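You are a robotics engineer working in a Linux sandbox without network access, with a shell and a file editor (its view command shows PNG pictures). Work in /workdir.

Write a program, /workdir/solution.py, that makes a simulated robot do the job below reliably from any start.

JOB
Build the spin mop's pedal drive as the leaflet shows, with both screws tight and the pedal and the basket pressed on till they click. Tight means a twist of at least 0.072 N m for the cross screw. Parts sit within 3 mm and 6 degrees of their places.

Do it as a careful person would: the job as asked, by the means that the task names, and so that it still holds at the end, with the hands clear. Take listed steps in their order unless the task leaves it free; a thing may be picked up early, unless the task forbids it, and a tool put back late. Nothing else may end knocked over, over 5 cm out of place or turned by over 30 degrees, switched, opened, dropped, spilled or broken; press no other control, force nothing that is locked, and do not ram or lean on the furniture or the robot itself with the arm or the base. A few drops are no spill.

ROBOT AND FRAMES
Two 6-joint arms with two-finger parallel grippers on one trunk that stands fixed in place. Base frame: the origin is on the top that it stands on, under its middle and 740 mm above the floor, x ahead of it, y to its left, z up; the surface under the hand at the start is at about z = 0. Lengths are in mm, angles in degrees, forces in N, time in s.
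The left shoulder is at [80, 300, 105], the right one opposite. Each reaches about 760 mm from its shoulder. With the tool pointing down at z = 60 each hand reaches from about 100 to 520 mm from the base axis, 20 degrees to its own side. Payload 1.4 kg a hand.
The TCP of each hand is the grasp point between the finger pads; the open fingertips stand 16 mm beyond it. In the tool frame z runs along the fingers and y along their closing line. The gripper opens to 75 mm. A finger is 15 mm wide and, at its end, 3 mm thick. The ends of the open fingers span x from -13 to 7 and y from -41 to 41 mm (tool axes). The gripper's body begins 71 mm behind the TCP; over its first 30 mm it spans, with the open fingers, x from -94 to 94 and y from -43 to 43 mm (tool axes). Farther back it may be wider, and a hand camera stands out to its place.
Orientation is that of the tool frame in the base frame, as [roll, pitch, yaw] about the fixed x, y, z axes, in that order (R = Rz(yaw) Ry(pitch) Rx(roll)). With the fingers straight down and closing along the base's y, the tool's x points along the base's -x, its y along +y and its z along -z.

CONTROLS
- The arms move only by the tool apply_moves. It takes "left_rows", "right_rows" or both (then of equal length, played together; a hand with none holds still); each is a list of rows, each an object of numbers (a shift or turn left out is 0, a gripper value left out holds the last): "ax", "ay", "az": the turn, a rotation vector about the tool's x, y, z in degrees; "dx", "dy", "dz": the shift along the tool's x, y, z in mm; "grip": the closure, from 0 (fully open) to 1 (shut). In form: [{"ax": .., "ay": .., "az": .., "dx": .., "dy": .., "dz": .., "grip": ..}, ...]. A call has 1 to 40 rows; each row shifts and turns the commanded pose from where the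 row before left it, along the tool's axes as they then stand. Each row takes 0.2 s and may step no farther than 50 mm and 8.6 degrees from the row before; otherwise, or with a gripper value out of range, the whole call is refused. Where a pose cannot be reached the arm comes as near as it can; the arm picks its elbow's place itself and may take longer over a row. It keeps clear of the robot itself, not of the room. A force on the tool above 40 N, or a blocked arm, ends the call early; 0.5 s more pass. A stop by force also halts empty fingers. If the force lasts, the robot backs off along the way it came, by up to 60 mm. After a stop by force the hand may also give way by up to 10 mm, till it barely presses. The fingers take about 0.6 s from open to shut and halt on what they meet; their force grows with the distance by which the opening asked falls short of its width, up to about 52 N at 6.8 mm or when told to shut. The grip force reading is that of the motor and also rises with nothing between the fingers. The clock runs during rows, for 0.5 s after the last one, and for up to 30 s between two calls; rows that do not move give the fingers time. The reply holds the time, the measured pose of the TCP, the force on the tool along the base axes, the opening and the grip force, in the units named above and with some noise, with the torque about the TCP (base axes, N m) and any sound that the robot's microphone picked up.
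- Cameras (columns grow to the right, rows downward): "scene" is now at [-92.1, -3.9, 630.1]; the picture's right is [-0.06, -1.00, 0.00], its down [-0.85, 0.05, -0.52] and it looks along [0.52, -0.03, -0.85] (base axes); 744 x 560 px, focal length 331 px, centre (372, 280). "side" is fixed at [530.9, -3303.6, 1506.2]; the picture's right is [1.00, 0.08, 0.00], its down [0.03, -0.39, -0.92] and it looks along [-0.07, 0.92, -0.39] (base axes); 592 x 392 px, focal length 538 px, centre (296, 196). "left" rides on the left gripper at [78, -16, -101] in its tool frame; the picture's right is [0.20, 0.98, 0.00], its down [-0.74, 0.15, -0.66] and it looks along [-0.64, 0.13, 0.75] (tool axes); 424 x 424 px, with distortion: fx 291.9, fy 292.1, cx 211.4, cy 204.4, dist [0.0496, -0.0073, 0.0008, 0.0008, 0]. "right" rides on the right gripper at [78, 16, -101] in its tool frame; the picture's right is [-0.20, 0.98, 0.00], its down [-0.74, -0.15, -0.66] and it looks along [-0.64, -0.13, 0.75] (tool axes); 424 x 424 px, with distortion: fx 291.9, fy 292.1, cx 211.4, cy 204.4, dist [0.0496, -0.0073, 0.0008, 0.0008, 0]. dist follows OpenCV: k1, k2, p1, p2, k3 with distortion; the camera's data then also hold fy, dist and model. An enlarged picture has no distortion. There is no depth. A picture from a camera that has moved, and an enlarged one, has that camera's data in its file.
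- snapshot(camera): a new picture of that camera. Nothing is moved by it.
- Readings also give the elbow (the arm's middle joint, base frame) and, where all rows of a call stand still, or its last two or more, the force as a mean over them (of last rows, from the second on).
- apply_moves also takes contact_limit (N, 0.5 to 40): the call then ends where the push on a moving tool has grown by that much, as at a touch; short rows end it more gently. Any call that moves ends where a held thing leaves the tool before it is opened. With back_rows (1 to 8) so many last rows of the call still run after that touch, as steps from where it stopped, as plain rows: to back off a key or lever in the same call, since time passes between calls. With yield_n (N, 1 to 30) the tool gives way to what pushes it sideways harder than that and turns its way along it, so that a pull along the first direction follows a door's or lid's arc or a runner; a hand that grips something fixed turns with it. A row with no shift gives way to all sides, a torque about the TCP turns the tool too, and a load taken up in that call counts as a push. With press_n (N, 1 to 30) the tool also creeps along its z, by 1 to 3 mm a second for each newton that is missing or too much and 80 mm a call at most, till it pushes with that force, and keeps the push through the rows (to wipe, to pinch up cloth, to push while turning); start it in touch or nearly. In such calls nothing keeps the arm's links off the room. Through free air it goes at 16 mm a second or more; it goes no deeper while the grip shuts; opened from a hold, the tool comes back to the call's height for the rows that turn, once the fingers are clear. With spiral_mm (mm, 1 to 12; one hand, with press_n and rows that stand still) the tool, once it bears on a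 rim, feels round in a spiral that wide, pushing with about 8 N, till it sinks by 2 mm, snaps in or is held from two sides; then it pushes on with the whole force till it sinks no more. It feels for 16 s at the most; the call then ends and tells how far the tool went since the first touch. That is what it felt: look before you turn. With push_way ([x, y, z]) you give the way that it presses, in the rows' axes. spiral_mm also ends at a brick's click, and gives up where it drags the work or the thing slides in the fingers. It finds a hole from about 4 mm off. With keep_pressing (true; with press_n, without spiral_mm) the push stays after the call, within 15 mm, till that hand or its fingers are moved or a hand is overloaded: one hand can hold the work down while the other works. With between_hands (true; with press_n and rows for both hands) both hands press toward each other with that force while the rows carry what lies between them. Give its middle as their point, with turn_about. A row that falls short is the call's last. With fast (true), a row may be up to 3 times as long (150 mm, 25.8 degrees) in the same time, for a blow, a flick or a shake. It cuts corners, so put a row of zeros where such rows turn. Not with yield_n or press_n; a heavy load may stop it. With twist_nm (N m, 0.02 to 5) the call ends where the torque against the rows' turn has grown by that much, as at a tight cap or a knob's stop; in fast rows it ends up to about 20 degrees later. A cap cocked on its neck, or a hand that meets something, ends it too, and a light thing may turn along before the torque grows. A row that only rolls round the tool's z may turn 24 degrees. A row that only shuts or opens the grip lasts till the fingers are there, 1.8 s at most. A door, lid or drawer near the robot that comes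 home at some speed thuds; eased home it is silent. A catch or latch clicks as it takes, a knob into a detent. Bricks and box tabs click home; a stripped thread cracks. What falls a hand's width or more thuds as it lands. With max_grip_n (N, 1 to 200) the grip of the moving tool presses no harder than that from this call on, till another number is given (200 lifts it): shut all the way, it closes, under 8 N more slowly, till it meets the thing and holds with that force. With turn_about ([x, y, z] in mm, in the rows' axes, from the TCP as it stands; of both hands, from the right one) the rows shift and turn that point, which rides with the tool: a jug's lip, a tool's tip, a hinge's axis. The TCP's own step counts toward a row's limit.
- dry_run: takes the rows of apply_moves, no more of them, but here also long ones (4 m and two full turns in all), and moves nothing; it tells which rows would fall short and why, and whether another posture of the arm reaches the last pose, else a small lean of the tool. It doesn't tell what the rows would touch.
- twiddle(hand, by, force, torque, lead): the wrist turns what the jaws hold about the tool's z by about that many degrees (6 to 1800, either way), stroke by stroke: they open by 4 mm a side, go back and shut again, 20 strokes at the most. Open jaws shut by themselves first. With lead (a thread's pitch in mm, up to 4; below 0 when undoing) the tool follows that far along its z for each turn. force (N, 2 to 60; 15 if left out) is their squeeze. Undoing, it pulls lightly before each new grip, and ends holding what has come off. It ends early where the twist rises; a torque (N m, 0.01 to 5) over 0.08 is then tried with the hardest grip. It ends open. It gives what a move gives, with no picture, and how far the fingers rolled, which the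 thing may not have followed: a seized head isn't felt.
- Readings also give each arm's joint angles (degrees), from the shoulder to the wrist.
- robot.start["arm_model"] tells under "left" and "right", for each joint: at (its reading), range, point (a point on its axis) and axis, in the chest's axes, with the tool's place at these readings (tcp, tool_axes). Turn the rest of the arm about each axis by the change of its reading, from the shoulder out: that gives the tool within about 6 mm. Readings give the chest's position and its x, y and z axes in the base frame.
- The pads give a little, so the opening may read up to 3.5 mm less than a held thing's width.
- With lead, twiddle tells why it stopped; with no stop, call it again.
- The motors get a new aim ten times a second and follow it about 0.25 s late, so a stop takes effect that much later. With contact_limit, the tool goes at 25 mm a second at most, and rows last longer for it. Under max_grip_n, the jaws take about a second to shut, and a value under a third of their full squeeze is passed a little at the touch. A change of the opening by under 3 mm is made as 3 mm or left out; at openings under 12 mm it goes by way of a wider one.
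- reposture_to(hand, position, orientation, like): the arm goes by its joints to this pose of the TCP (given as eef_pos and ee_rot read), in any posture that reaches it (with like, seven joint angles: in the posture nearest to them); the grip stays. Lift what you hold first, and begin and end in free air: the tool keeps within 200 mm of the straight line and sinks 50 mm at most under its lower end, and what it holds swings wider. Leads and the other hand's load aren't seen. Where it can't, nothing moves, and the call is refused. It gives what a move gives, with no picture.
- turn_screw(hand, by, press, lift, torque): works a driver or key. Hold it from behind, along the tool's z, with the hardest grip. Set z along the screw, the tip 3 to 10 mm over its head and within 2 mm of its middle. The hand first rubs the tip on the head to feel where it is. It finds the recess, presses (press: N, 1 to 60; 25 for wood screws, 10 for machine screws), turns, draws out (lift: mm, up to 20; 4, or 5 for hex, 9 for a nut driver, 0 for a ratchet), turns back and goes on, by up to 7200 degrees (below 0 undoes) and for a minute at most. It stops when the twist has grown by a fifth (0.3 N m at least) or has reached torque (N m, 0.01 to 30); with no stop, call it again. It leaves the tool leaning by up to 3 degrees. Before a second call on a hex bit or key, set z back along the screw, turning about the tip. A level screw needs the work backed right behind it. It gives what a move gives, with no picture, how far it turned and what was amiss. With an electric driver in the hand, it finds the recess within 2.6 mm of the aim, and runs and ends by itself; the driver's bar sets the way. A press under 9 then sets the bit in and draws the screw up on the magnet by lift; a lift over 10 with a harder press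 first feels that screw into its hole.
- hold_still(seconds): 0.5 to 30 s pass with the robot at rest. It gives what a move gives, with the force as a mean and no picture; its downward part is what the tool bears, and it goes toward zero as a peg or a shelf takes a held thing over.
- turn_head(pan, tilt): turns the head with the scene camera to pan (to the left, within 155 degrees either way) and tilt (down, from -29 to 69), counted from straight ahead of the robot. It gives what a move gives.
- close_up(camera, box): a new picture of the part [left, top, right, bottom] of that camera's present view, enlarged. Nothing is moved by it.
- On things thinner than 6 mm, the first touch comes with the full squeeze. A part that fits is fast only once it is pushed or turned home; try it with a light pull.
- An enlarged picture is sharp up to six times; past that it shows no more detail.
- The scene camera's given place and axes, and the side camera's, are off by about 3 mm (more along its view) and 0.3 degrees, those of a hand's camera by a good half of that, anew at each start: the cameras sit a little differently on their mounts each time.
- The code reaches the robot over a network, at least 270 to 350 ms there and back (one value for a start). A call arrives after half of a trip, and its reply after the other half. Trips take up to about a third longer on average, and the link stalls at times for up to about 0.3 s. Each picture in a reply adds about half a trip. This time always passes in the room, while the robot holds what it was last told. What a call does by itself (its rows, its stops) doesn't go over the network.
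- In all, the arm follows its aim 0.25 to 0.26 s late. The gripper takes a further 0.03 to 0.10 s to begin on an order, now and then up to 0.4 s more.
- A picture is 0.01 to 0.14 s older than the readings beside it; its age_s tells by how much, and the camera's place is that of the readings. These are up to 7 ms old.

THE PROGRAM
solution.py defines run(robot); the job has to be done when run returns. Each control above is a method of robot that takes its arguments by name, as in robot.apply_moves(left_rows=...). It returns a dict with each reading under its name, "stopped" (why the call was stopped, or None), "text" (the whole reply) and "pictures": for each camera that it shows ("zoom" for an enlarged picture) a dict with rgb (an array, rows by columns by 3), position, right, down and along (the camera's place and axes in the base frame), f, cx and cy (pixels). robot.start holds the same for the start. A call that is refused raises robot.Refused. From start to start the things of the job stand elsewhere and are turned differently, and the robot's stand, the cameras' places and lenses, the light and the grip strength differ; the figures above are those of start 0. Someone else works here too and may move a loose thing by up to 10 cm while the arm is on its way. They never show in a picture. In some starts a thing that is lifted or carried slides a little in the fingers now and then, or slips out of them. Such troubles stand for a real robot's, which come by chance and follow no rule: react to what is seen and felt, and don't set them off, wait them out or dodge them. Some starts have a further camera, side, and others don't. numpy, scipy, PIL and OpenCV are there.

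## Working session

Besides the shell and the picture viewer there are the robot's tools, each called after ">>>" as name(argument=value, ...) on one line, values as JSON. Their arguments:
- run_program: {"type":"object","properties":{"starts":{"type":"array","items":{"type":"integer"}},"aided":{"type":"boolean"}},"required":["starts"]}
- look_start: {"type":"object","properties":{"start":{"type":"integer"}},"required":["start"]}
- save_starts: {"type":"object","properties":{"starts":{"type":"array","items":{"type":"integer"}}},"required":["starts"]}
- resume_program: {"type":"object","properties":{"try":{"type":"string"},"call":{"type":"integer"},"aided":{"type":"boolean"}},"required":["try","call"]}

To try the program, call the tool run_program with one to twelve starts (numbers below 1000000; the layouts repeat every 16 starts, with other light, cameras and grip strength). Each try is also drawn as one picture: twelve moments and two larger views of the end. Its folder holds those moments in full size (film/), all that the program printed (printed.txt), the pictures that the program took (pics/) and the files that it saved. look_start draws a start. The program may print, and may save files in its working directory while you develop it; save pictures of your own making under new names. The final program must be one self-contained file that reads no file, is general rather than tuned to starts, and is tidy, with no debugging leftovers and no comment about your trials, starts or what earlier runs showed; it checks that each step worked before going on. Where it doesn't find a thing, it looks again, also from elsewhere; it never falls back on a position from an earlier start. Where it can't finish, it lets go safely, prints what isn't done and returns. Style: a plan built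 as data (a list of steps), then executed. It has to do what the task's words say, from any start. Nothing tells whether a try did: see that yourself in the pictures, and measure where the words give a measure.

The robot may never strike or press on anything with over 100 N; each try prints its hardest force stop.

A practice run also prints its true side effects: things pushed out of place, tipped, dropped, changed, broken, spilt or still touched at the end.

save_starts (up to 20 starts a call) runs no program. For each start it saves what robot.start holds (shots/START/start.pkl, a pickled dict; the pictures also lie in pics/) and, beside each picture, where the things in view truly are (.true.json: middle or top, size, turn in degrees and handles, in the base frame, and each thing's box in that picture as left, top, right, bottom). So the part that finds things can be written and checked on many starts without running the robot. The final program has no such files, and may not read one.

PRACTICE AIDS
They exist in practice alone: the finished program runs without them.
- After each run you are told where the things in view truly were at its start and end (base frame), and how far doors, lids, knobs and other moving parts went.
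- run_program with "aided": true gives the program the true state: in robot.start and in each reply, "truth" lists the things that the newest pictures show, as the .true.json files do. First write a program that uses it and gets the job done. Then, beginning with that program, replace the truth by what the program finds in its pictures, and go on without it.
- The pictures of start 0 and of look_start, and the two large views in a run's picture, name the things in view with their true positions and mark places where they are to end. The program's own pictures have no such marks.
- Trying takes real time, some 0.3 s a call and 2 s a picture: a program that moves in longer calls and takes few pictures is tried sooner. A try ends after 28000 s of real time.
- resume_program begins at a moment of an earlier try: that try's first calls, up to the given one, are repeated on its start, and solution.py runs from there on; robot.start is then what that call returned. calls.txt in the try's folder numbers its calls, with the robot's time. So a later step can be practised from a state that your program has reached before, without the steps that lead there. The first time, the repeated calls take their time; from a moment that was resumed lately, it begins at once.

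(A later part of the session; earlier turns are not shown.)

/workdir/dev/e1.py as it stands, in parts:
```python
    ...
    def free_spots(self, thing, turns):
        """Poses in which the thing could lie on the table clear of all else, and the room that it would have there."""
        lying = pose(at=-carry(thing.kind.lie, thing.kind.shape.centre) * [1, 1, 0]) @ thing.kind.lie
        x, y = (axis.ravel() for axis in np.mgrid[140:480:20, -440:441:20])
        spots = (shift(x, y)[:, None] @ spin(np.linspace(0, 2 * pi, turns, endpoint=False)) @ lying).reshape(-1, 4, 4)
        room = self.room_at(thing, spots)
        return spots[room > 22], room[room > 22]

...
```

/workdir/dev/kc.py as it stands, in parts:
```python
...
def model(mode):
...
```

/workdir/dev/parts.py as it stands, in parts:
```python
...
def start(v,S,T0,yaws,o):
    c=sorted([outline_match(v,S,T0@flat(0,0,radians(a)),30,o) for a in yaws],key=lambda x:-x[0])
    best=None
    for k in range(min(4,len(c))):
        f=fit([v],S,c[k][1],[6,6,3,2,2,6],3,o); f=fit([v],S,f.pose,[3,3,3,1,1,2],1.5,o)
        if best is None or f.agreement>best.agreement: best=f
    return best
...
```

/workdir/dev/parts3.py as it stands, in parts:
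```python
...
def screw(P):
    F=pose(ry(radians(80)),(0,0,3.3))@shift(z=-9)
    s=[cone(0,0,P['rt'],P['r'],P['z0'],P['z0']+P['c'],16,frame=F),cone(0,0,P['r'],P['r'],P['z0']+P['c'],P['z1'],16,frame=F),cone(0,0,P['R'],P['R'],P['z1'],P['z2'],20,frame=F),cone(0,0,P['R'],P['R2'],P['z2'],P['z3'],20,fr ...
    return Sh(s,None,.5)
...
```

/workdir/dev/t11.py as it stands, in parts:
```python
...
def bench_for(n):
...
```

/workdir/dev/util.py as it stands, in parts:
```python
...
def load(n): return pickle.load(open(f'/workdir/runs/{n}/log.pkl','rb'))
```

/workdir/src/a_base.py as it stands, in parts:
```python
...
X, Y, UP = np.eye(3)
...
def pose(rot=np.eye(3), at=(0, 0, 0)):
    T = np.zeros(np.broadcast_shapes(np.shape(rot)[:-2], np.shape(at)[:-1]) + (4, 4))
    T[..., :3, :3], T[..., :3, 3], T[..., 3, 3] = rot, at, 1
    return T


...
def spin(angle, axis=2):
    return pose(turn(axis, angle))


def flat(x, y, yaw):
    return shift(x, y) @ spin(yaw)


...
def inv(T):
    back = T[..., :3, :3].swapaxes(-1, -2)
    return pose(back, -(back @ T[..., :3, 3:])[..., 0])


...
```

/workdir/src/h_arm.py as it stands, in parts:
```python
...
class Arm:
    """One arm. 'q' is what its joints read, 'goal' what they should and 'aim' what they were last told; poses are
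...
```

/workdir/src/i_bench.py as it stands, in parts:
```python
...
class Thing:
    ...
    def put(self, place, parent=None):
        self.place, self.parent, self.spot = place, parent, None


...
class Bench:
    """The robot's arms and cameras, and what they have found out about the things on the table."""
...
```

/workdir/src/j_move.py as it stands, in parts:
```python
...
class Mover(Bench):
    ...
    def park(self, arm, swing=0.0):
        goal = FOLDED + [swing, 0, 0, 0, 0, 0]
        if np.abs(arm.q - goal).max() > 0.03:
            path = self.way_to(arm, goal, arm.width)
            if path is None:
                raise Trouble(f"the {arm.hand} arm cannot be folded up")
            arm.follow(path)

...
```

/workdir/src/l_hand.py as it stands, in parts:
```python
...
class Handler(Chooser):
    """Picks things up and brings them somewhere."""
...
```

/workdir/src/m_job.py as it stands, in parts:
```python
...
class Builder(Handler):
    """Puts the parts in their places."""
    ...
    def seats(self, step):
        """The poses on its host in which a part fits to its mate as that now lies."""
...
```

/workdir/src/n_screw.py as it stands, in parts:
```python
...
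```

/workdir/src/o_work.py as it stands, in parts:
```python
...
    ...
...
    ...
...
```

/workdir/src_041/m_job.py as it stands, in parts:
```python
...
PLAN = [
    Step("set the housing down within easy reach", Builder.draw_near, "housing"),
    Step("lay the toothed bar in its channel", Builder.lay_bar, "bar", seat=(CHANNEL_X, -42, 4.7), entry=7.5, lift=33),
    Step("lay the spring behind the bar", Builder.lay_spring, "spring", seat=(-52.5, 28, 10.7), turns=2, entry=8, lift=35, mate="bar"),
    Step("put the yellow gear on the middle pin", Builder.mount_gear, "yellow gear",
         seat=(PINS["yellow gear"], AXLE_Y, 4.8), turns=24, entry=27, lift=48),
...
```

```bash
            costs.append((picks[few] + goal_costs(arm, goals, grasp, few, step.lift)).min((1, 2)))
        return np.min(costs, axis=0).clip(0, 40)

    def draw_near(self, step):
        """Sets the housing where the hands can best work on it."""
        housing = self.things[step.part]
        sites, room = self.free_spots(housing, 12)
        some = self.dice.permutation(len(sites))[:900]
        sites, costs = sites[some], np.exp(3.2 - room[some] / 14)
        if not housing.parent:
            sites, costs = np.r_[[housing.pose], sites], np.r_[-3, costs]
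        for later in (later for later in self.plan if later.seat):
            likely = costs < costs.min() + 15
            costs[likely], costs[~likely] = costs[likely] + self.step_costs(later, sites[likely]), np.inf
        order = np.argsort(costs)
        say('sites', len(sites), 'stay', costs[0], 'best', costs[order[:3]], sites[order[0]][:2, 3], degrees(yaw_of(sites[order[0]])), [round(self.step_costs(s, sites[order[:1]])[0], 1) for s in self.plan if s.seat])
        for k in order[:30]:
            if k == 0 and not housing.parent:
                return
            hold = self.choose_hold(housing, sites[k][None], 40, housing.kind.grasps[0])
            if hold.cost < 12:
                self.pick(housing, hold)
                return self.lay_down(hold.arm, hold.goal)
        hold = self.fetch(housing, sites[order[:5]], 40, housing.kind.grasps[0])
        self.lay_down(hold.arm, hold.goal)

    # ------------------------------------------------------------ looking at the work

    def looks_at(self, thing, slants=(12, 62)):
        """Three views of a part on the assembly, the first from where the working hand is if that will do."""
        arm = self.arms[self.working]
        arm = self.other(arm) if arm.load else arm
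        for again in range(3):
            local = carry(inv(self.camera(arm.hand)), thing.middle)
            slant = degrees(np.arccos(unit(self.camera(arm.hand)[:3, 3] - thing.middle)[2]))
            if again or norm(local) > 260 or norm(local[:2]) > 0.6 * local[2] or slant < slants[0]:
                self.travel(arm, self.vantage(arm, thing.middle, (160, 210), 2.0 * again, slants))
            self.see(arm, thing.root, 6)
            yield self.picture(arm.hand, thing.middle, thing.kind.shape.radius + 8)

    def is_seated(self, step):
        """Whether the part is seen to lie on its seat."""
        thing, host = self.things[step.part], self.things[step.host]
        if thing.parent is not host:
            return False
        seat = self.seat(step)
        for view in self.looks_at(thing):
            if self.sight_rider(view, thing, [host.pose @ seat, thing.pose], 4, self.LOOSE):
                off = to_twist(inv(seat) @ thing.place)
                say('seated?', rel(self, step))
                if (np.abs(off[:3]) < step.play).all() and norm(off[3:5]) * thing.kind.shape.radius < 3:
                    thing.place = seat @ flat(off[0], off[1], off[5])
                    return True
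        return False

    def is_closed(self, step):
        """Whether the cover is seen to lie low and level on the housing. From then on it is the cover that shows where both are."""
        cover, housing, arm = self.things[step.part], self.things[step.host], self.arms[self.working]
        for again in range(3 * (cover.parent is housing)):
            self.travel(arm, self.vantage(arm, carry(housing.pose, [-20, -20, 40]), (210, 270), 2.0 * again))
            view = self.picture(arm.hand, housing.middle, 120)
            top = self.fitted(view, cover, [housing.pose @ shift(*step.seat), *cover.turned(UP, 6)], 10, doubt(3, 2))
            under = self.fitted(view, housing, [top.pose @ inv(shift(*step.seat))], 5, doubt(2, 2))
            askew = abs(yaw_of(inv(under.pose) @ top.pose)) * (under.merit > 0.5)
            say('cover', top.merit, under.merit, top.pose[2, 3], degrees(lean_of(top.pose)), to_twist(inv(under.pose) @ top.pose) * [1, 1, 1, 57.3, 57.3, 57.3])
            if top.merit > self.GOOD:
                cover.place = inv(housing.pose) @ top.pose
                if top.pose[2, 3] < COVER_SEAT + 2 and lean_of(top.pose) < radians(1.1) and askew < radians(2.5):
                    cover.kind.lie = shift(*step.seat)
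                    cover.put(top.pose)
                    housing.put(inv(cover.kind.lie), cover)
                    break
        return housing.parent is cover

    def is_fast(self, step):
        return self.things[step.part].clicked and self.is_seated(step)

    def inspect_mate(self, step):
        """Finds how the part lies that the step's part must fit to."""
        mate = self.things[step.mate]
        turns = spin(radians(np.r_[0:45:6, -42:0:6] if step.part == "basket" else np.zeros(1)))
        if not any(self.sight_rider(view, mate, mate.pose @ turns, 3, self.SEATED) for view in self.looks_at(mate)):
            raise Trouble(f"the {mate.name} cannot be made out")

    # ------------------------------------------------------------ putting parts in

    def over(self, arm, step, height, nudge=(0, 0)):
        """The tool's pose that has the load so high over its seat."""
        return raised(self.things[step.host].pose @ shift(*nudge) @ self.seat(step), height) @ inv(arm.load.place)

    def bring(self, step):
        """Fetches the part and holds it over its seat. Gives the arm."""
        thing, host = self.things[step.part], self.things[step.host]
        if step.mate and not thing.parent is host:
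            self.inspect_mate(step)
        hold = self.fetch(thing, host.pose @ self.seats(step), step.lift, step.grasp or thing.kind.grasps[0])
        arm, seat = hold.arm, inv(host.pose) @ hold.goal
        self.travel(arm, self.peephole(arm, host.root, raised(hold.goal, step.lift) @ inv(thing.place)))
        self.see_load(arm)
        self.see(arm, host.root, 8)
        if norm(thing.pose[:2, 3] - hold.goal[:2, 3]) > 20:
            arm.line(raised(host.pose @ seat, step.lift) @ inv(thing.place))
        say(step.part, arm.hand, 'tilt', degrees(lean_of(arm.pose @ pose(DOWN))), 'q', degrees(arm.q).round())
        return arm

    def line_up(self, arm, step, height, nudge=(0, 0)):
        """Brings the load to where the shoulder alone lets it down to this height over its seat."""
        arm.hover(self.over(arm, step, height, nudge), 6)
        self.see(arm, self.things[step.host].root, 4)
        arm.settle(self.over(arm, step, height, nudge), arm.load.place[:3, 3], arm.load.kind.shape.radius)
        say('lined up', height, rel(self, step))

    def sink_to(self, arm, step, height):
        """Lets the load down towards this height over its seat, and gives the height at which it stays."""
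        stays = height + arm.sink(self.over(arm, step, height), arm.load.place[:3, 3])
        say('sunk', height, rel(self, step), arm.force)
        if not arm.grips:
            raise Trouble(f"the {step.part} has slipped from the fingers")
        return stays

    def thread_on(self, arm, step, depth, beyond=3.0):
        """Lets the load down till it is that deep past its first contact, trying anew while it catches on something."""
        for nudge in self.NUDGES:
            self.line_up(arm, step, step.entry, nudge)
            if self.sink_to(arm, step, step.entry - depth - beyond) < step.entry - depth:
                return
            arm.rise(8)
            self.see_load(arm)
        raise Trouble(f"the {step.part} does not go into its place")

    def lay_bar(self, step):
        """Lets the bar into its channel and slides it to the front stop, which leaves room for the spring."""
        arm = self.bring(step)
        self.thread_on(arm, step, 2.5)
        arm.line(self.over(arm, step, 0.2, (0, -4.5)), 1.5, free=False)
        self.let_go(arm, self.things[step.host])

    def lay_spring(self, step):
        """Lays the spring behind the bar. One that can only be taken by its ends is let go a few mm over its seat."""
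        spring, housing = self.things[step.part], self.things[step.host]
        across, endwise = spring.kind.grasps
        if self.choose_hold(spring, housing.pose @ self.seats(step), step.lift, across).cost > 25:
            step = replace(step, seat=np.add(step.seat, [0, 0, 4]), entry=step.entry - 4, grasp=endwise)
        arm = self.bring(step)
        self.thread_on(arm, step, step.entry - 2)
        self.let_go(arm, housing)

    def jiggle(self, arm, step, pivot, angles, home):
        """Lets the threaded load down, turning it to and fro about its pivot (by degrees) till it is as low as 'home'."""
        height = self.sink_to(arm, step, -3)
        for angle in radians(angles):
            if height < home:
                break
            about = pose(at=carry(arm.load.pose, pivot))
            arm.line(raised(about @ spin(angle) @ inv(about) @ arm.pose, -2.5), 12, free=False)
            height = self.sink_to(arm, step, -3)
        return height < home

    def mount_gear(self, step):
        """Threads a gear on its pin, and turns it while its teeth stand on those of its neighbours."""
        arm = self.bring(step)
        self.thread_on(arm, step, 3)
        arm.line(self.over(arm, step, 6), 2.5, free=False)
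        self.jiggle(arm, step, np.zeros(3), [7, -14, 25, -36, 45, -50], 3)
        self.let_go(arm, self.things[step.host])

    def close_cover(self, step):
        """Lets the cover down over the spindle and its collars over the posts."""
        arm = self.bring(step)
        self.thread_on(arm, step, 3)
        arm.line(self.over(arm, step, 7), 2.5, free=False)
        self.jiggle(arm, step, (PINS["spindle"], AXLE_Y, 0), [1.5, -3, 4, -5, 6, -7], 1.5)
        self.let_go(arm, self.things[step.host])

    def stand_screw(self, step):
        """Lets a screw slide into its hole."""
        arm = self.bring(step)
        self.thread_on(arm, step, 2, 2)
        self.let_go(arm, self.things[step.host])

    def press_on(self, step):
        """Sets a part on its square peg and presses ever harder till it clicks."""
        thing = self.things[step.part]
        if not thing.clicked:
            arm = self.bring(step)
            self.thread_on(arm, step, 2)
            _dump(self, step.part + ' on')
            if self.jiggle(arm, step, np.zeros(3), [5, -10, 16, -22, 29, -36], 5):
                posture = arm.joints_for(self.over(arm, step, 1))
                for force in range(8, 37, 4):
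                    if not thing.clicked:
                        arm.push(posture, thing.place[:3, 3], force)
                        say('press', force, rel(self, step), arm.force, thing.clicked)
            if not thing.clicked:
                raise Trouble(f"the {step.part} does not click")
        if isinstance(thing.parent, Arm):
            self.let_go(thing.parent, self.things[step.host])
EOF
cat > src/n_screw.py <<'EOF'
# ---------------------------------------------------------------- the screws

SCREW_HOME = COVER_TOP - SCREW_SHANK
FINGERTIP = np.array([PAD_X, 0, TIP])


def twirling(swing):
    """The grasp that turns a standing screw by its head, through so many degrees either way."""
    return Grasp((0, 0, SCREW_SHANK), 0, 9.2, (0,), (0,), force=15, swings=tuple(np.linspace(swing, -swing, 5)))


class Fitter(Builder):
    """Runs the screws down with the fingers and tightens them with the screwdriver. The assembly stands free, so
    a screw that can go no further turns it along; pressed down by the screwdriver, that takes about twice the twist asked for."""
    PITCH, RECESS, TIGHT = 0.8, 2.5, 0.13

    def follow_turn(self, camera, screw):
        """Finds the assembly anew, which may have turned along with a screw, and gives that clockwise turn."""
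        cover, about = screw.root, pose(at=screw.middle)
        before = cover.kind.resting(cover.pose)
        view = self.picture(camera, cover.middle, cover.kind.shape.radius + 20)
        starts = about @ spin(-radians(np.r_[0:28:2.5, -2.5])) @ inv(about) @ before
        found = self.fitted(view, cover, starts, 8, doubt([3, 3, 1.5], [0.7, 0.7, 3]))
        if found.merit > self.GOOD and found.share > 0.12:
            cover.put(found.pose)
        return -wrap(yaw_of(cover.pose) - yaw_of(before))

    # ------------------------------------------------------------ with the fingers

    def pinch_head(self, arm, step, turned):
        """Lets the open fingers down on the cover around the screw's head, and shuts them."""
        tool = pose(turned, carry(self.things[step.host].pose, [*step.seat[:2], COVER_TOP])) @ pose(at=-FINGERTIP)
        arm.settle(tool, FINGERTIP, within=1.0)
        height = arm.sink(raised(tool, -5), FINGERTIP, 1.0) - 5
        arm.relax()
        arm.set_fingers(0, arm.grasp.force)
        say('pinch', height, carry(inv(tool) @ arm.pose, FINGERTIP) - FINGERTIP, arm.width)

    def twirl(self, arm, screw, angles, berth):
        """Turns the pinched screw clockwise through the angles, and draws it back towards its berth meanwhile.
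        Near the end it turns a little at a time. Tells whether the screw is down."""
        at, start = carry(arm.pose, FINGERTIP), arm.pose
        ways = at + np.outer(angles / angles[-1], np.r_[np.clip(berth - screw.middle[:2], -3, 3), 0])
        path = arm.joints_for(pose(turn(2, -angles), ways) @ pose(at=-at) @ start)
        feed = self.PITCH * angles[0] / (2 * pi)
        while len(path):
            rows = min(len(path), max(4, int((screw.place[2, 3] - SCREW_HOME - 1.2) / feed)))
            arm.follow(path[:rows], free=False)
            path, screw.place = path[rows:], raised(screw.place, -rows * feed)
            gap = screw.place[2, 3] - SCREW_HOME
            if gap < 0.2 or gap < 1.2 and self.follow_turn(arm.hand, screw) > radians(5):
                say('down', gap)
                return True
        return False

    def run_down(self, step):
        """Turns a standing screw with the fingertips, stroke by stroke, till its head is at the cover."""
        screw, cover = self.things[step.part], self.things[step.host]
        goals, berth = cover.kind.resting(cover.pose) @ self.seats(step), screw.middle[:2]
        hold = cheapest(self.best_hold(arm, screw, twirling(swing), np.array([1000 / swing]), goals, step.lift)
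                        for arm in self.arms.values() for swing in (108, 102, 96, 84, 66, 45))
        if hold.arm is None:
            raise Trouble(f"no hand can turn {screw.name}")
        arm, swing = hold.arm, hold.grasp.swings[0]
        turns = (hold.goal @ spin(radians(np.arange(swing, -swing - 1, -6))) @ hold.tool)[:, :3, :3]

        def above(height):
            return arm.joints_for(pose(turns, carry(cover.pose, [*step.seat[:2], COVER_TOP + height])) @ pose(at=-FINGERTIP))

        self.travel(arm, above(step.lift)[0], 20)
        arm.grasp, misses = hold.grasp, 0
        self.see(arm, cover, 8)
        while misses < 4:
            back = above(14)
            arm.follow(back[np.argmin(np.abs(back[:, 5] - arm.q[5]))::-1])
            self.follow_turn(arm.hand, screw)
            self.pinch_head(arm, step, turns[0])
            misses = 0 if arm.grips else misses + 1
            down = arm.grips and self.twirl(arm, screw, radians(6) * np.arange(1, len(turns)), berth)
            arm.relax()
            arm.set_fingers(20)
            arm.rise(10)
            arm.refresh()
            say('stroke', screw.place[2, 3] - SCREW_HOME, tru(self, arm.hand, screw))
            if down:
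                self.follow_turn(arm.hand, screw)
                return arm.rise(15)
        raise Trouble(f"the fingers miss the head of {screw.name}")

    def is_down(self, step):
        """Whether the screw's head is seen close over the cover."""
        screw, cover = self.things[step.part], self.things[step.host]
        for view in self.looks_at(screw, (35, 62)):
            starts = cover.pose @ shift(*step.seat[:2], SCREW_HOME + np.array([0, 2, 4]))
            if self.sight_rider(view, screw, starts, 3, doubt([0.3, 0.3, 2], 1)):
                say('gap', screw.place[:3, 3] - [*step.seat[:2], SCREW_HOME])
                screw.place = shift(*step.seat[:2], max(screw.place[2, 3], SCREW_HOME))
                break
        return screw.place[2, 3] < SCREW_HOME + 1.5

    # ------------------------------------------------------------ with the screwdriver

    def find_tip(self, view, driver, height=None):
        """Where the view shows the screwdriver's tip, given its height; None if it is not made out."""
        start = driver.pose if height is None else raised(driver.pose, height - driver.pose[2, 3])
        found = locate(view, bit_shape(), [start], 14, doubt([3, 3, 0.1], [3, 3, 0.1]))
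        say('  bit', round(found.merit, 2), found.pose[:3, 3] - driver.pose[:3, 3])
        return found.pose[:3, 3] if found.merit > 0.5 else None

    def watch(self, arm, step, height=None):
        """Finds the screw's head and the screwdriver's tip in one picture of the other hand's camera."""
        driver, screw, camera = arm.load, self.things[step.mate], self.other(arm).hand
        self.follow_turn(camera, screw)
        view = self.picture(camera, driver.pose[:3, 3] + 8 * UP, 55)
        self.sight_rider(view, screw, [screw.root.pose @ shift(*step.seat[:2], SCREW_HOME)], 3, doubt([1.5, 1.5, 0.1], 0.2))
        tip, grip = self.find_tip(view, driver, height), carry(driver.pose, arm.grasp.centre)
        if tip is not None:
            swing = Rotation.from_rotvec(np.cross(unit(driver.pose[:3, 3] - grip), unit(tip - grip))).as_matrix()
            driver.place = inv(arm.pose) @ pose(swing @ driver.pose[:3, :3], tip)

    def upright(self, arm, step, turned, height, aside=(0, 0)):
        """The tool's poses that have the screwdriver so turned, with its tip so high over the screw's head."""
        return pose(turned, carry(self.things[step.mate].pose, [*aside, SCREW_LENGTH + height])) @ inv(arm.load.place)

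    def feel_length(self, arm, step, turned):
        """Finds how far the screwdriver reaches, by touching the cover beside the screw."""
        aside, low = (14, -10 * np.sign(step.seat[1])), SCREW_SHANK - SCREW_LENGTH
        arm.hover(self.upright(arm, step, turned, low, aside), 10)
        self.watch(arm, step)
        if arm.sink(self.upright(arm, step, turned, low - 12, aside), arm.load.place[:3, 3], 1.1) < 1:
            raise Trouble("the screwdriver does not meet the cover")
        arm.relax()
        self.watch(arm, step, carry(self.things[step.mate].pose, [*aside, SCREW_SHANK])[2])
        arm.rise(12)

    def engage(self, arm, step, turned):
        """Sets the bit into the screw's recess."""
        driver, screw, nudge = arm.load, self.things[step.mate], np.zeros(2)
        for _ in range(8):
            arm.hover(self.upright(arm, step, turned, 0, nudge), 7)
            self.watch(arm, step)
            tip = driver.place[:3, 3]
            arm.settle(self.upright(arm, step, turned, 0, nudge), tip, within=0.6)
            arm.sink(self.upright(arm, step, turned, -self.RECESS - 2, nudge), tip, 0.7)
            arm.push(arm.q, tip, 4)
            view = self.picture(self.other(arm).hand, driver.pose[:3, 3] + 8 * UP, 55)
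            seen = self.find_tip(view, driver, screw.pose[2, 3] + SCREW_LENGTH - 1.5)
            miss = carry(inv(screw.pose), driver.pose[:3, 3] if seen is None else seen)[:2]
            say('engage', miss, 'felt', carry(inv(screw.pose), driver.pose[:3, 3]) - [0, 0, SCREW_LENGTH])
            if norm(miss) < 1.5:
                return
            nudge = 0.7 * nudge - 0.3 * np.clip(miss, -2.5, 2.5)
            arm.relax()
            arm.rise(9)
        raise Trouble(f"the bit does not find the recess of {screw.name}")

    def drive(self, arm, step, turns):
        """Turns the engaged bit through one sweep, pressing on it. Tells whether the screw is tight."""
        driver, screw = arm.load, self.things[step.mate]
        at, tip, force, spun = driver.pose[:3, 3], driver.place[:3, 3], 11, 0.0
        for posture in arm.joints_for(pose(turns, at) @ inv(driver.place)):
            arm.push(posture, tip, force)
            spun += self.follow_turn(self.other(arm).hand, screw)
            say('drive', force, degrees(spun), arm.twist(at), driver.pose[:3, 3] - at, arm.force, tru(self, self.other(arm).hand, screw))
            if spun > radians(6):
                if arm.twist(at) > self.TIGHT or force > 12:
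                    return True
                force, spun = 16, radians(3)
        return False

    def tighten(self, step):
        """Tightens a screw with the screwdriver in one hand, while the other hand watches."""
        driver, screw, cover = self.things[step.part], self.things[step.mate], self.things[step.host]
        grasp = driver.kind.grasps[0]
        hold = self.fetch(driver, cover.kind.resting(cover.pose) @ self.seats(step), step.lift, grasp)
        arm, watcher = hold.arm, self.other(hold.arm)
        turns = (hold.goal @ spin(radians(np.linspace(grasp.swings[0], grasp.swings[-1], 14))))[:, :3, :3]
        self.travel(arm, arm.joints_for(self.upright(arm, step, turns[0], step.lift)))
        arm.station = np.concatenate([arm.joints_for(self.upright(arm, step, turns[[0, 3, 6, 8, 11, 13]], h)) for h in (0, step.lift)])
        self.travel(watcher, self.vantage(watcher, (screw.middle + cover.middle) / 2 + 12 * UP, (200, 450), slants=(35, 60)), 0)
        watcher.station = watcher.q[None]
        self.see_load(arm)
        self.see(watcher, cover, 8)
        self.watch(arm, step)
        _dump(self, step.mate + ' up')
        self.feel_length(arm, step, turns[0])
        for _ in range(10):
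            self.engage(arm, step, turns[0])
            tight = self.drive(arm, step, turns)
            arm.relax()
            arm.rise(step.lift if tight else 12)
            if tight:
                arm.station = watcher.station = None
                return
            arm.follow(arm.joints_for(self.upright(arm, step, turns[::-1], 11)))
        raise Trouble(f"{screw.name} does not get tight")

    def put_back(self, step):
        """Lays a tool where it was taken from."""
        tool = self.things[step.part]
        spots = shift(*np.r_[[[0, 0]], ring(0, 0, 15, 8)].T) @ tool.home
        room = self.room_at(tool, spots)
        hold = self.fetch(tool, spots[room >= min(room.max(), 20)], 40, tool.kind.grasps[-1])
        self.lay_down(hold.arm, hold.goal)

    def is_back(self, step):
        tool = self.things[step.part]
        if tool.home is None or tool.parent:
            return not tool.parent
        return norm(tool.middle - carry(tool.home, tool.kind.shape.centre)) < 35 and tool.pose[:3, 2] @ tool.home[:3, 2] > cos(radians(20))
EOF
cat > src/o_work.py <<'EOF'
# ---------------------------------------------------------------- working through the plan

class Worker(Fitter):
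    """Does each step till it has worked, and sorts things out between the attempts."""
    ATTEMPTS = 6

    def find(self, things):
        """Makes sure that it is known where the things are."""
        if any(thing.root.place is None for thing in things):
            self.take_stock(things)
        for thing in things:
            if thing.root.place is None:
                raise Missing(f"the {thing.root.name} is nowhere to be seen")

    def recover(self, step, trouble):
        """Lifts the hands clear after a mishap, and gives up what is no longer known."""
        reply, host = self.robot.hold_still(seconds=0.5), self.things[step.host]
        for arm in self.arms.values():
            arm.read(reply)
            arm.refresh()
            arm.station = None
            if arm.load and not arm.grips:
                thing, arm.load = arm.load, None
                if step.entry and thing.name != "screwdriver" and norm(self.offset(step)[:2]) < 15:
                    thing.put(self.seat(step), host)
                else:
                    thing.put(None)
            if min(arm.pose[2, 3], arm.load.pose[2, 3] if arm.load else np.inf) < 85:
                with suppress(Trouble):
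                    arm.line(raised(arm.pose, 40), 5, free=False)
        if isinstance(trouble, Lost):
            thing = trouble.thing
            place, parent = thing.place, thing.parent
            thing.put(None)
            if parent:
                self.take_stock([thing], 3)
                if thing.place is None:
                    thing.put(place, parent)

    def perform(self, step):
        for attempt in range(self.ATTEMPTS):
            try:
                self.find([self.things[step.part], self.things[step.host]])
                if attempt and step.check and step.check(self, step):
                    return
                step.action(self, step)
                if step.check and not step.check(self, step):
                    raise Trouble(f"the {step.part} is not seen in its place")
                return
            except Missing:
                raise
            except (Trouble, self.robot.Refused) as trouble:
                print(f"Trying to {step.text}: {trouble}.")
                say('TROUBLE', trouble)
                self.recover(step, trouble)
        raise Trouble(f"{self.ATTEMPTS} attempts have failed")

    def get_ready(self):
        """Finds the things and calibrates both arms on them."""
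        self.take_stock([self.things[step.part] for step in self.plan])
        for arm in self.arms.values():
            with suppress(Trouble):
                self.acquaint(arm)

    def wind_up(self):
        """Empties the hands, sees the screwdriver back in its place and folds the arms up."""
        mishaps, back = (Trouble, self.robot.Refused), next(step for step in self.plan if step.action is Fitter.put_back)
        for arm, _ in product(self.arms.values(), range(3)):
            with suppress(*mishaps):
                if arm.load and arm.load.name != back.part:
                    self.put_aside(arm)
        with suppress(*mishaps):
            if self.things[back.part].place is None or not self.is_back(back):
                self.perform(back)
        for arm in 2 * [self.arms[self.working], self.other(self.arms[self.working])]:
            with suppress(*mishaps):
                if arm.load:
                    self.put_aside(arm)
                self.park(arm)
EOF
cat > src/y_plan.py <<'EOF'
def screw_steps():
    screws = [(f"screw {k + 1}", post) for k, post in enumerate(POSTS)]
    return [
        *(Step(f"stand {screw} in its hole", Builder.stand_screw, Builder.is_seated, screw, "cover",
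               (*post, SCREW_HOME + 4.8), turns=36, entry=9.2, lift=34) for screw, post in screws),
        *(Step(f"run {screw} down", Fitter.run_down, Fitter.is_down, screw, "cover",
               (*post, SCREW_HOME + 4.8), turns=36, lift=30, grasp=twirling(90)) for screw, post in screws),
        *(Step(f"tighten {screw}", Fitter.tighten, None, "screwdriver", "cover",
               (*post, COVER_TOP + 1.5), turns=36, lift=30, mate=screw) for screw, post in screws),
        Step("put the screwdriver back", Fitter.put_back, Fitter.is_back, "screwdriver"),
    ]


PLAN = [
    Step("set the housing down within easy reach", Builder.draw_near, None, "housing"),
    Step("lay the toothed bar in its channel", Builder.lay_bar, Builder.is_seated, "bar",
         seat=(CHANNEL_X, -42, 4.7), entry=7.5, lift=33, play=(2.5, 6, 3)),
    Step("lay the spring behind the bar", Builder.lay_spring, Builder.is_seated, "spring",
         seat=(-52.5, 28, 10.7), turns=2, entry=8, lift=35, mate="bar", play=(2.5, 4, 3.5)),
    Step("put the yellow gear on the middle pin", Builder.mount_gear, Builder.is_seated, "yellow gear",
         seat=(PINS["yellow gear"], AXLE_Y, 4.8), turns=24, entry=27, lift=48),
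    Step("put the red spindle on the end pin", Builder.mount_gear, Builder.is_seated, "spindle",
         seat=(PINS["spindle"], AXLE_Y, 4.8), turns=12, entry=22, lift=48, mate="yellow gear"),
    Step("put the white gear on the first pin", Builder.mount_gear, Builder.is_seated, "white gear",
         seat=(PINS["white gear"], AXLE_Y, 4.8), turns=28, entry=27, lift=48, mate="yellow gear"),
    Step("put the cover on", Builder.close_cover, Builder.is_closed, "cover", seat=(0, 0, COVER_SEAT), entry=33, lift=72),
    *screw_steps(),
    Step("press the pedal on till it clicks", Builder.press_on, Builder.is_fast, "pedal",
         seat=(-50.1, -86, 14.25), turns=2, entry=9, lift=36, mate="bar"),
    Step("press the basket on till it clicks", Builder.press_on, Builder.is_fast, "basket",
         seat=(PINS["spindle"], AXLE_Y, 50.8), turns=4, entry=18, lift=38, mate="spindle"),
]
EOF
cat > src/z_run.py <<'EOF'
def run(robot):
    worker, left = Worker(robot, PLAN), list(PLAN)
    try:
        worker.get_ready()
        while left:
            worker.perform(left[0])
            print(f"Done: {left.pop(0).text}.")
    except (Trouble, robot.Refused) as trouble:
        print(f"Giving up: {trouble}.\nNot done: {'; '.join(step.text for step in left)}.")
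    finally:
        worker.wind_up()
EOF
cd dev; python - <<'EOF'
from sub import *
sub('l_hand.py','class Handler(Chooser):','''class Missing(Trouble):
    """A thing was not found in any view."""


class Handler(Chooser):''')
sub('j_move.py','''    def take_stock(self, wanted):
        """Surveys the table for as long as a wanted thing is missing."""
        for view in self.views():''','''    def take_stock(self, wanted, most=None):
        """Surveys the table for as long as a wanted thing is missing, in so many views at most."""
        for view in islice(self.views(), most):''')
sub('a_base.py','import count, product','import count, islice, product')
sub('m_job.py','not thing.parent is host','thing.parent is not host')
sub('dev/hook.py',"grasp=a.grasp and (a.grasp.width,))","grasp=a.grasp and (a.grasp.width,a.grasp.centre,a.grasp.force))",
"Grasp(None, 0, a['grasp'][0], ())","Grasp((a['grasp']+(None,))[1], 0, a['grasp'][0], ())",
"'things', 'lenses')))","'things', 'lenses', 'plan')))","vars(b).update(S['rest']); return b","vars(b).update(S['rest']); b.plan = PLAN; return b")
EOF
cat > m3.py <<'EOF'
def rel(b,step):
    x=b.offset(step); return np.r_[x[:3],degrees(x[3:])].round(1)
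def tru(b,cam,screw):
    if not _Dev.truth: return ''
    T=_Dev.truth[-1][1]; c=[t for t in T if t['name']=='gear cover']; s=[t for t in T if t['name'].startswith('cross screw') and 'driver' not in t['name'] and norm(np.array(t['centre'][:2])-screw.middle[:2])<30]
    return (s and c and round((s[0]['yaw']-c[0]['yaw'])%360)),c and c[0]['yaw'],s and s[0]['centre']
def run(robot):
    first=0
    if _BLOB: b=_restore(Worker,robot,_BLOB); first=int(_LABEL.split()[0]) if _LABEL[0].isdigit() else _FIRST
    else: b=Worker(robot,PLAN); b.get_ready()
    b.ATTEMPTS=_ATTEMPTS
    try:
        for k,step in list(enumerate(PLAN))[first:]:
            if k in _SKIP: continue
            _dump(b,f'{k} {step.part}')
            b.perform(step)
        _dump(b,'end'); print('ALL DONE')
    except Trouble as t: print('GAVE UP at',k,t); say('GAVE UP',t)
    b.wind_up()
_ATTEMPTS=3; _SKIP=(); _FIRST=0
EOF
cat t11.py; cat t32.py; cat lib.py; cd ..; python dev/build.py m3.py; python -m pyflakes solution.py 2>&1 | head
```

```text
# planning feasibility on all layouts from the truth
from lib import *
import json
from t4 import NAMES
say=lambda *a:None
def bench_for(n):
    class R: start=pickle.load(open(f'/workdir/shots/{n}/start.pkl','rb'))
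    b=Builder(R); T={}
    for f in glob.glob(f'/workdir/shots/{n}/pics/*.true.json'):
        for t in json.load(open(f))['things']: T.setdefault(t['name'],[]).append(t)
    for name,t in b.things.items():
        k=name.rstrip(' 12'); c=T.get(NAMES.get(k,k))
        if not c or name in('spring','screw 2'): continue
        c=c[0]; P=flat(*c['centre'][:2],radians(c['yaw']))
        t.put(P@shift(y=29) if k=='housing' else P@spin(pi*(k=='screwdriver'))@t.kind.lie)
    if b.things['rest'].place is not None: b.things['spring'].put(shift(z=11.6),b.things['rest'])
    return b
def goals(b,name):
    S=lambda x,y,z,a:shift(x,y,z)@spin(radians(np.array(a,float)))
    if name=='bar': return S(CHANNEL_X,-42,4,[0]),9
    if name=='spring': return S(-52.5,30,9.9,[0,180]),9
    if name in PINS: return S(PINS[name],AXLE_Y,4,range(0,360,30)),27
    if name=='cover': return S(0,0,12,[0]),56
    if name=='pedal': return S(-50.1,-85,13.5,[0,180]),10
    if name=='basket': return S(PINS['spindle'],AXLE_Y,50,[20,110,200,290]),19
    return S(*POSTS[name=='screw 2'],31,range(0,360,10)),7
if __name__=='__main__':
  for n in range(16):
    b=bench_for(n); h=b.things['housing']; out=[]; t0=time.time()
    s1=b.things['screw 1']
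    b.things['screw 2'].put(flat(250,-150,1.0*n)@s1.kind.lie)
    for name in ['bar','spring','yellow gear','spindle','white gear','cover','screw 1','screw 2','pedal','basket']:
        t=b.things[name]; seats,entry=goals(b,name)
        if t.place is None: out.append(name[:3]+' ?'); t.put(seats[0],h); continue
        hold=b.choose_hold(t,h.pose@seats,entry+24); s=f'{name[:3]} {hold.cost:.0f}'+(hold.arm.hand[0] if hold.arm else '')
        if 'screw' in name and hold.arm: s+='ab'[int((t.pose@hold.grasp)[2,0]>0)]
        if hold.cost>9 and name!='spring': s+=f'/{b.choose_relay(t,h.pose@seats,entry+24).cost:.0f}'
        out.append(s); t.put(seats[0],h)
    print(n,' | '.join(out),round(time.time()-t0))
from t11 import *
b=bench_for(0); g=b.things['screwdriver'].kind.grasps[0]; arm=b.arms['left']; print(g.tilts)
for D in range(240,641,50):
    goals=shift(60+D,300,39)@spin(radians(np.arange(0,360,10))); print(D,goal_costs(arm,goals,g,...,25).min(0).round(1))
for n in range(16):
    b=bench_for(n); t=b.things['screwdriver']
    print(n,*[b.pick_costs(a,t,g).round(0)[[0,1,3,5,7]] for a in b.arms.values()])
import glob,pickle,time,sys
sys.path.insert(0,'/workdir/dev')
for _f in sorted(glob.glob('/workdir/src/[a-y]_*.py')): exec(compile(open(_f).read(),_f,'exec'))
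from util import sheet, load
np.set_printoptions(precision=2,suppress=True,linewidth=170)
def overlay(view,items,others=(),scale=2):
    im=cv2.resize(view.raw,None,fx=scale,fy=scale,interpolation=cv2.INTER_CUBIC)
    for shape,T in items:
        e=Edges(view,shape,T,others,2500)
        if not len(e.points): continue
        at,_=e.drawn(inv(view.pose)@T)
        for a,o in zip(((at+.5)*scale-.5).round().astype(int),e.outline):
            cv2.circle(im,tuple(map(int,a)),1 if scale>1.5 else 0,(255,0,255) if o else (255,255,0),-1)
    return im
def bundle(build,x,step,items,pose_of,reach=(4,3,2.5,2.5,2.5,2.5)):
    """items: (view, others, key); pose_of(x,key) -> pose. Least squares on the distance to found edge points."""
    from scipy.spatial import cKDTree
    from scipy.optimize import least_squares
    x0=x.copy()
    for r in reach:
        S=build(x); obs=[]
        for v,o,key in items:
            T=pose_of(x,key); e=Edges(v,S,T,o,600); found,n,w=e.search(inv(v.pose)@T,r); obs.append((v,key,e.index,e.outward*(np.abs(S.marks[2][e.index,2])*(S.marks[4][e.index]==WIRE))[:,None],found,n,w,S.marks[0][e.index]))
        base=S; w0=np.abs(S.marks[2][:,2]).max()
        def res(y):
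            S=build(x+y*step,base); out=[]
            for v,key,idx,off,found,n,w,_ in obs:
                p=S.marks[0][idx]+off*np.abs(S.marks[2][:,2]).max()/w0
                out.append(((found-v.project(carry(pose_of(x+y*step,key),p)))*n).sum(1)*np.sqrt(w))
            return np.r_[np.concatenate(out),(x+y*step-x0)/step*.3]
        s=least_squares(res,np.zeros(len(x)),loss='cauchy',f_scale=.5,diff_step=None,jac=lambda y:np.array([(res(y+d*.02)-res(y))/.02 for d in np.eye(len(y))]).T,max_nfev=5); x=x+s.x*step
    return x
class Fake:
    """Serves saved scene tiles."""
    def __init__(s,n,k=0):
        s.L=load(f'009_start{n}'); s.start=dict(s.L['start']); s.use(k); s.truth=[]
        for t in s.L['truth']:
            if not any(u['name']==t['name'] and norm(np.subtract(u['centre'],t['centre']))<5 for u in s.truth): s.truth.append(t)
    def use(s,k):
        S=s.L['sets'][k]; T=S['tiles']; s.start.update(S['read']); s.p=T[0]
        s.big=np.vstack([np.hstack([t['rgb'] for t in T[3*j:3*j+3]]) for j in range(3)])
    def close_up(s,camera,box):
        z=744/(box[2]-box[0])/3; M=np.float32([[z,0,-3*box[0]*z+(z-1)/2],[0,z,-3*box[1]*z+(z-1)/2]])
        src=s.big if z>=1 else cv2.GaussianBlur(s.big,(0,0),.35/z)
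        return {'pictures':{'zoom':dict(s.p,rgb=cv2.warpAffine(src,M,(744,560),flags=cv2.INTER_CUBIC),f=s.p['f']*z,cx=(s.p['cx']-3*box[0])*z,cy=(s.p['cy']-3*box[1])*z)}}
exec(open('/workdir/dev/hook.py').read().split('_view_init = View')[0].split('class _Dev')[0])
def restore(run,label,cls=None):
    """Bench state of a try, with a dummy robot."""
    src=open('/workdir/dev/hook.py').read(); g=dict(globals()); exec(src[src.index('class _Dev'):src.index('def say')]+src[src.index('def _restore'):src.index('def _save')],g)
    class R: start=pickle.load(open('/workdir/shots/0/start.pkl','rb'))
    return g['_restore'](cls or globals().get('Builder',Mover),R,load(run)['states'][label])
python3.13: No module named pyflakes
```

```bash
cd /workdir/dev; cat > dry.py <<'EOF'
# whole plan with ideal arms and stubbed sight, on the true layouts
from t11 import *
import t11, lib, traceback
G=Builder.seats.__globals__; LOG=[]
G['say']=lambda *a: LOG.append(a); G['rel']=G['tru']=lambda *a:''; G['_dump']=lambda *a:None
class Refused(Exception): pass
def mk(n):
    class R: start=pickle.load(open(f'/workdir/shots/{n}/start.pkl','rb'))
    R.Refused=Refused; R.hold_still=lambda **k:None
    t11.Builder=lambda r:Worker(R,PLAN); b=bench_for(n); b.rows=0
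    S=[]
    for f in glob.glob(f'/workdir/shots/{n}/pics/*.true.json'):
        for t in json.load(open(f))['things']:
            if t['name']=='cross screw' and not any(norm(np.subtract(t['centre'],u['centre']))<5 for u in S): S.append(t)
    for k in (0,1):
        s=b.things[f'screw {k+1}']
        s.put(flat(*S[k]['centre'][:2],radians(S[k]['yaw']))@s.kind.lie if k<len(S) else None)
    rng=np.random.default_rng(n)
    for t in b.things.values():
        if t.place is None:
            sp,room=b.free_spots(t,18); t.put(sp[rng.integers(len(sp))]); print('  (made up',t.name,')')
    b.model.error=None
    for a in b.arms.values(): a.b=b
    return b
def send(s,aims,width=None,**k):
    s.b.rows+=len(aims)+4; s.aim=aims[-1]; d=s.aim-s.q
    s.q=np.clip(s.q,s.aim+s.LAG[0],s.aim+s.LAG[1])
    if width is not None: s.width=s.grasp.width if width==0 and 'trav' not in k and len(aims)==1 else width
    return True
Arm.send=send; Arm.anchor=lambda s:setattr(s,'aim',s.q); _r=Arm.read; Arm.read=lambda s,r:r and _r(s,r)
_p=Arm.push
def push(s,*a): _p(s,a[0],a[1],0); s.load.clicked=True
Arm.push=push; Arm.twist=lambda s,p:1
Bench.error=lambda s,c:7; Bench.picture=lambda s,*a:None; Bench.sight=lambda s,*a:True; Handler.see_spring=lambda *a:None
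def sr(s,view,thing,starts,*a):
    thing.place=inv(thing.parent.pose)@starts[0]; return True
Bench.sight_rider=sr
class F:
    def __init__(s,T): s.pose=T; s.merit=s.share=1
Bench.fitted=lambda s,v,t,starts,*a:F(starts[0])
Fitter.find_tip=lambda s,v,d,h=None:d.pose[:3,3]; Fitter.feel_length=lambda *a:None
def ft(s,cam,screw):
    a=radians(4)*(sys._getframe(1).f_code.co_name=='drive'); c=screw.root; ab=pose(at=screw.middle); c.put(ab@spin(-a)@inv(ab)@c.pose); return a
Fitter.follow_turn=ft
if __name__=='__main__':
  for n in map(int,sys.argv[1:]):
    t0=time.time(); b=mk(n); LOG.clear(); T=[]
    try:
        for a in b.arms.values(): b.park(a)
        for st in PLAN: t1=time.time(); b.perform(st); T.append(round(time.time()-t1))
        b.wind_up()
    except Trouble as e: print('GAVE UP',st.text,e)
    except Exception: traceback.print_exc()
    print(n,'rows',b.rows,'cpu',T)
    for l in LOG:
        if l[0]=='sites': print('  ',*l[2:8],np.array(l[8]))
    print('  ',' | '.join(f'{l[0][:6]} {l[2]:.0f}'+(f'/{l[4]:.0f}' if l[2]>9 else '') for l in LOG if len(l)>1 and isinstance(l[1],str) and l[1]=='direct'))
EOF
(timeout 550 python dry.py 0 1 2 3 > d1.txt 2>&1 &) ; timeout 550 python dry.py 4 5 6 7 > d2.txt 2>&1; sleep 5; cat d1.txt d2.txt | cut -c1-250
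```

```text
  (made up screw 2 )
0 rows 6730 cpu [1, 0, 0, 0, 0, 0, 0, 0, 0, 0, 0, 0, 0, 0, 0, 0]
   stay inf best [63.72 63.75 64.48] [385.2  -45.45] -60.00000000000005 [2.5 3.8 1.1 1.2 1.4 3.  5.9 6.  9.8 9.3 6.8 7.  1.8 1.4]
   bar 5 | spring 7 | yellow 1 | spindl 1 | white  2 | cover 3 | screw  8 | screw  8 | screwd 7 | screwd 4 | screwd 3 | pedal 2 | basket 2
  (made up leaflet )
  (made up screw 2 )
Trying to put the yellow gear on the middle pin: no hand can bring the yellow gear to its place.
Trying to put the yellow gear on the middle pin: no hand can bring the yellow gear to its place.
Trying to put the yellow gear on the middle pin: no hand can bring the yellow gear to its place.
Trying to put the yellow gear on the middle pin: no hand can bring the yellow gear to its place.
Trying to put the yellow gear on the middle pin: no hand can bring the yellow gear to its place.
Trying to put the yellow gear on the middle pin: no hand can bring the yellow gear to its place.
GAVE UP put the yellow gear on the middle pin 6 attempts have failed
1 rows 740 cpu [2, 0, 0]
   stay 108.93282769994369 best [94.2  94.78 95.49] [374.55 254.8 ] -150.00000000000003 [2.1 3.4 8.6 8.7 1.  3.2 9.2 8.9 9.4 9.1 5.9 6.2 8.5 8.8]
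   bar 5 | spring 7 | yellow inf/inf | yellow inf/inf | yellow inf/inf | yellow inf/inf | yellow inf/inf | yellow inf/inf
  (made up screw 2 )
2 rows 7273 cpu [2, 0, 0, 0, 0, 0, 1, 2, 0, 0, 0, 1, 1, 0, 0, 0]
   stay inf best [77.79 78.09 78.19] [ 365.2  -174.55] -120.00000000000001 [1.8 4.3 2.8 1.6 1.2 8.8 9.2 6.8 9.6 9.2 8.9 9.8 1.8 1.4]
   bar 4 | spring 7 | yellow 3 | spindl 2 | white  1 | cover inf/7 | cover 1 | screw  inf/16 | screw  8 | screw  9 | screwd 9 | screwd 8 | screwd 1 | pedal 2 | basket 2
Trying to stand screw 1 in its hole: no hand can bring the screw 1 to its place.
Trying to stand screw 1 in its hole: no hand can bring the screw 1 to its place.
Trying to stand screw 1 in its hole: no hand can bring the screw 1 to its place.
Trying to stand screw 1 in its hole: no hand can bring the screw 1 to its place.
Trying to stand screw 1 in its hole: no hand can bring the screw 1 to its place.
Trying to stand screw 1 in its hole: no hand can bring the screw 1 to its place.
GAVE UP stand screw 1 in its hole 6 attempts have failed
3 rows 1844 cpu [2, 0, 0, 0, 0, 0, 0]
   stay inf best [68.22 68.55 70.52] [165.2    5.45] -120.00000000000001 [2.5 3.3 1.3 1.2 1.2 1.8 9.2 7.2 8.9 8.9 7.2 7.1 5.3 1.3]
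   bar 5 | spring 7 | yellow 1 | spindl 2 | white  1 | cover 2 | screw  inf/inf | screw  inf/inf | screw  inf/inf | screw  inf/inf | screw  inf/inf | screw  inf/inf
  (made up screw 1 )
  (made up screw 2 )
Trying to lay the toothed bar in its channel: the right arm cannot be folded up.
Trying to lay the toothed bar in its channel: the right arm cannot be folded up.
Trying to put the cover on: the right arm cannot be folded up.
Trying to put the cover on: the right arm cannot be folded up.
Trying to stand screw 2 in its hole: the right arm cannot be folded up.
Trying to stand screw 2 in its hole: the right arm cannot be folded up.
Trying to stand screw 2 in its hole: the right arm cannot be folded up.
Trying to stand screw 2 in its hole: the right arm cannot be folded up.
Trying to stand screw 2 in its hole: the right arm cannot be folded up.
Trying to stand screw 2 in its hole: the right arm cannot be folded up.
GAVE UP stand screw 2 in its hole 6 attempts have failed
4 rows 2470 cpu [6, 2, 1, 0, 0, 0, 3, 1]
   stay inf best [90.34 91.79 92.14] [345.2   14.55] -60.00000000000005 [ 1.9  8.7  1.1  1.2  1.3  8.7  9.1  9.1  9.   9.  11.6 11.5  1.8  1.5]
   bar 4 | bar 7 | bar 8 | spring 9 | yellow 1 | spindl 1 | white  1 | cover inf/10 | cover 2 | cover 5 | cover 5 | screw  inf/18 | screw  8 | screw  inf/16 | screw  inf/19 | screw  inf/22 | screw  inf/25 | screw  inf/28 | screw  inf/31
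  (made up screw 2 )
Trying to stand screw 1 in its hole: no hand can bring the screw 1 to its place.
Trying to stand screw 1 in its hole: no hand can bring the screw 1 to its place.
Trying to stand screw 1 in its hole: no hand can bring the screw 1 to its place.
Trying to stand screw 1 in its hole: no hand can bring the screw 1 to its place.
Trying to stand screw 1 in its hole: no hand can bring the screw 1 to its place.
Trying to stand screw 1 in its hole: no hand can bring the screw 1 to its place.
GAVE UP stand screw 1 in its hole 6 attempts have failed
5 rows 1768 cpu [3, 0, 0, 0, 0, 0, 0]
   stay inf best [73.63 73.96 73.97] [380.  -10.9] 0.0 [ 1.6  3.3  1.4  1.4  1.1  4.3  9.2  6.4  9.1  9.1  8.9 10.6  3.4  2.1]
   bar 4 | spring 7 | yellow 1 | spindl 2 | white  1 | cover 4 | screw  inf/inf | screw  inf/inf | screw  inf/inf | screw  inf/inf | screw  inf/inf | screw  inf/inf
  (made up screw 2 )
Trying to put the screwdriver back: the screwdriver is not seen in its place.
6 rows 7782 cpu [3, 0, 0, 0, 0, 0, 1, 1, 0, 0, 0, 1, 1, 0, 1, 0]
   stay 73.8679762331983 best [73.87 74.25 74.32] [ 379.07 -222.39] -111.0 [2.1 3.7 2.  1.6 1.2 8.9 9.2 5.9 9.4 9.  6.6 7.4 8.6 1.3]
   bar 4 | spring 7 | yellow 2 | spindl 2 | white  1 | cover inf/7 | cover 2 | screw  19/15 | screw  8 | screw  8 | screwd 7 | screwd 5 | screwd 2 | screwd 2 | pedal inf/9 | pedal 2 | basket 2
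  (made up screw 2 )
7 rows 7012 cpu [1, 0, 0, 0, 0, 0, 0, 0, 1, 0, 0, 1, 1, 0, 0, 0]
   stay 79.63392244537513 best [65.53 65.91 67.4 ] [349.1  60. ] -90.00000000000001 [1.6 3.6 1.1 2.5 1.  1.5 5.6 6.3 9.1 8.9 8.2 8.4 4.3 1.6]
   bar 4 | spring 7 | yellow 1 | spindl 3 | white  1 | cover 2 | screw  9 | screw  18/17 | screw  8 | screwd 8 | screwd 7 | screwd 1 | pedal 5 | basket 2
```

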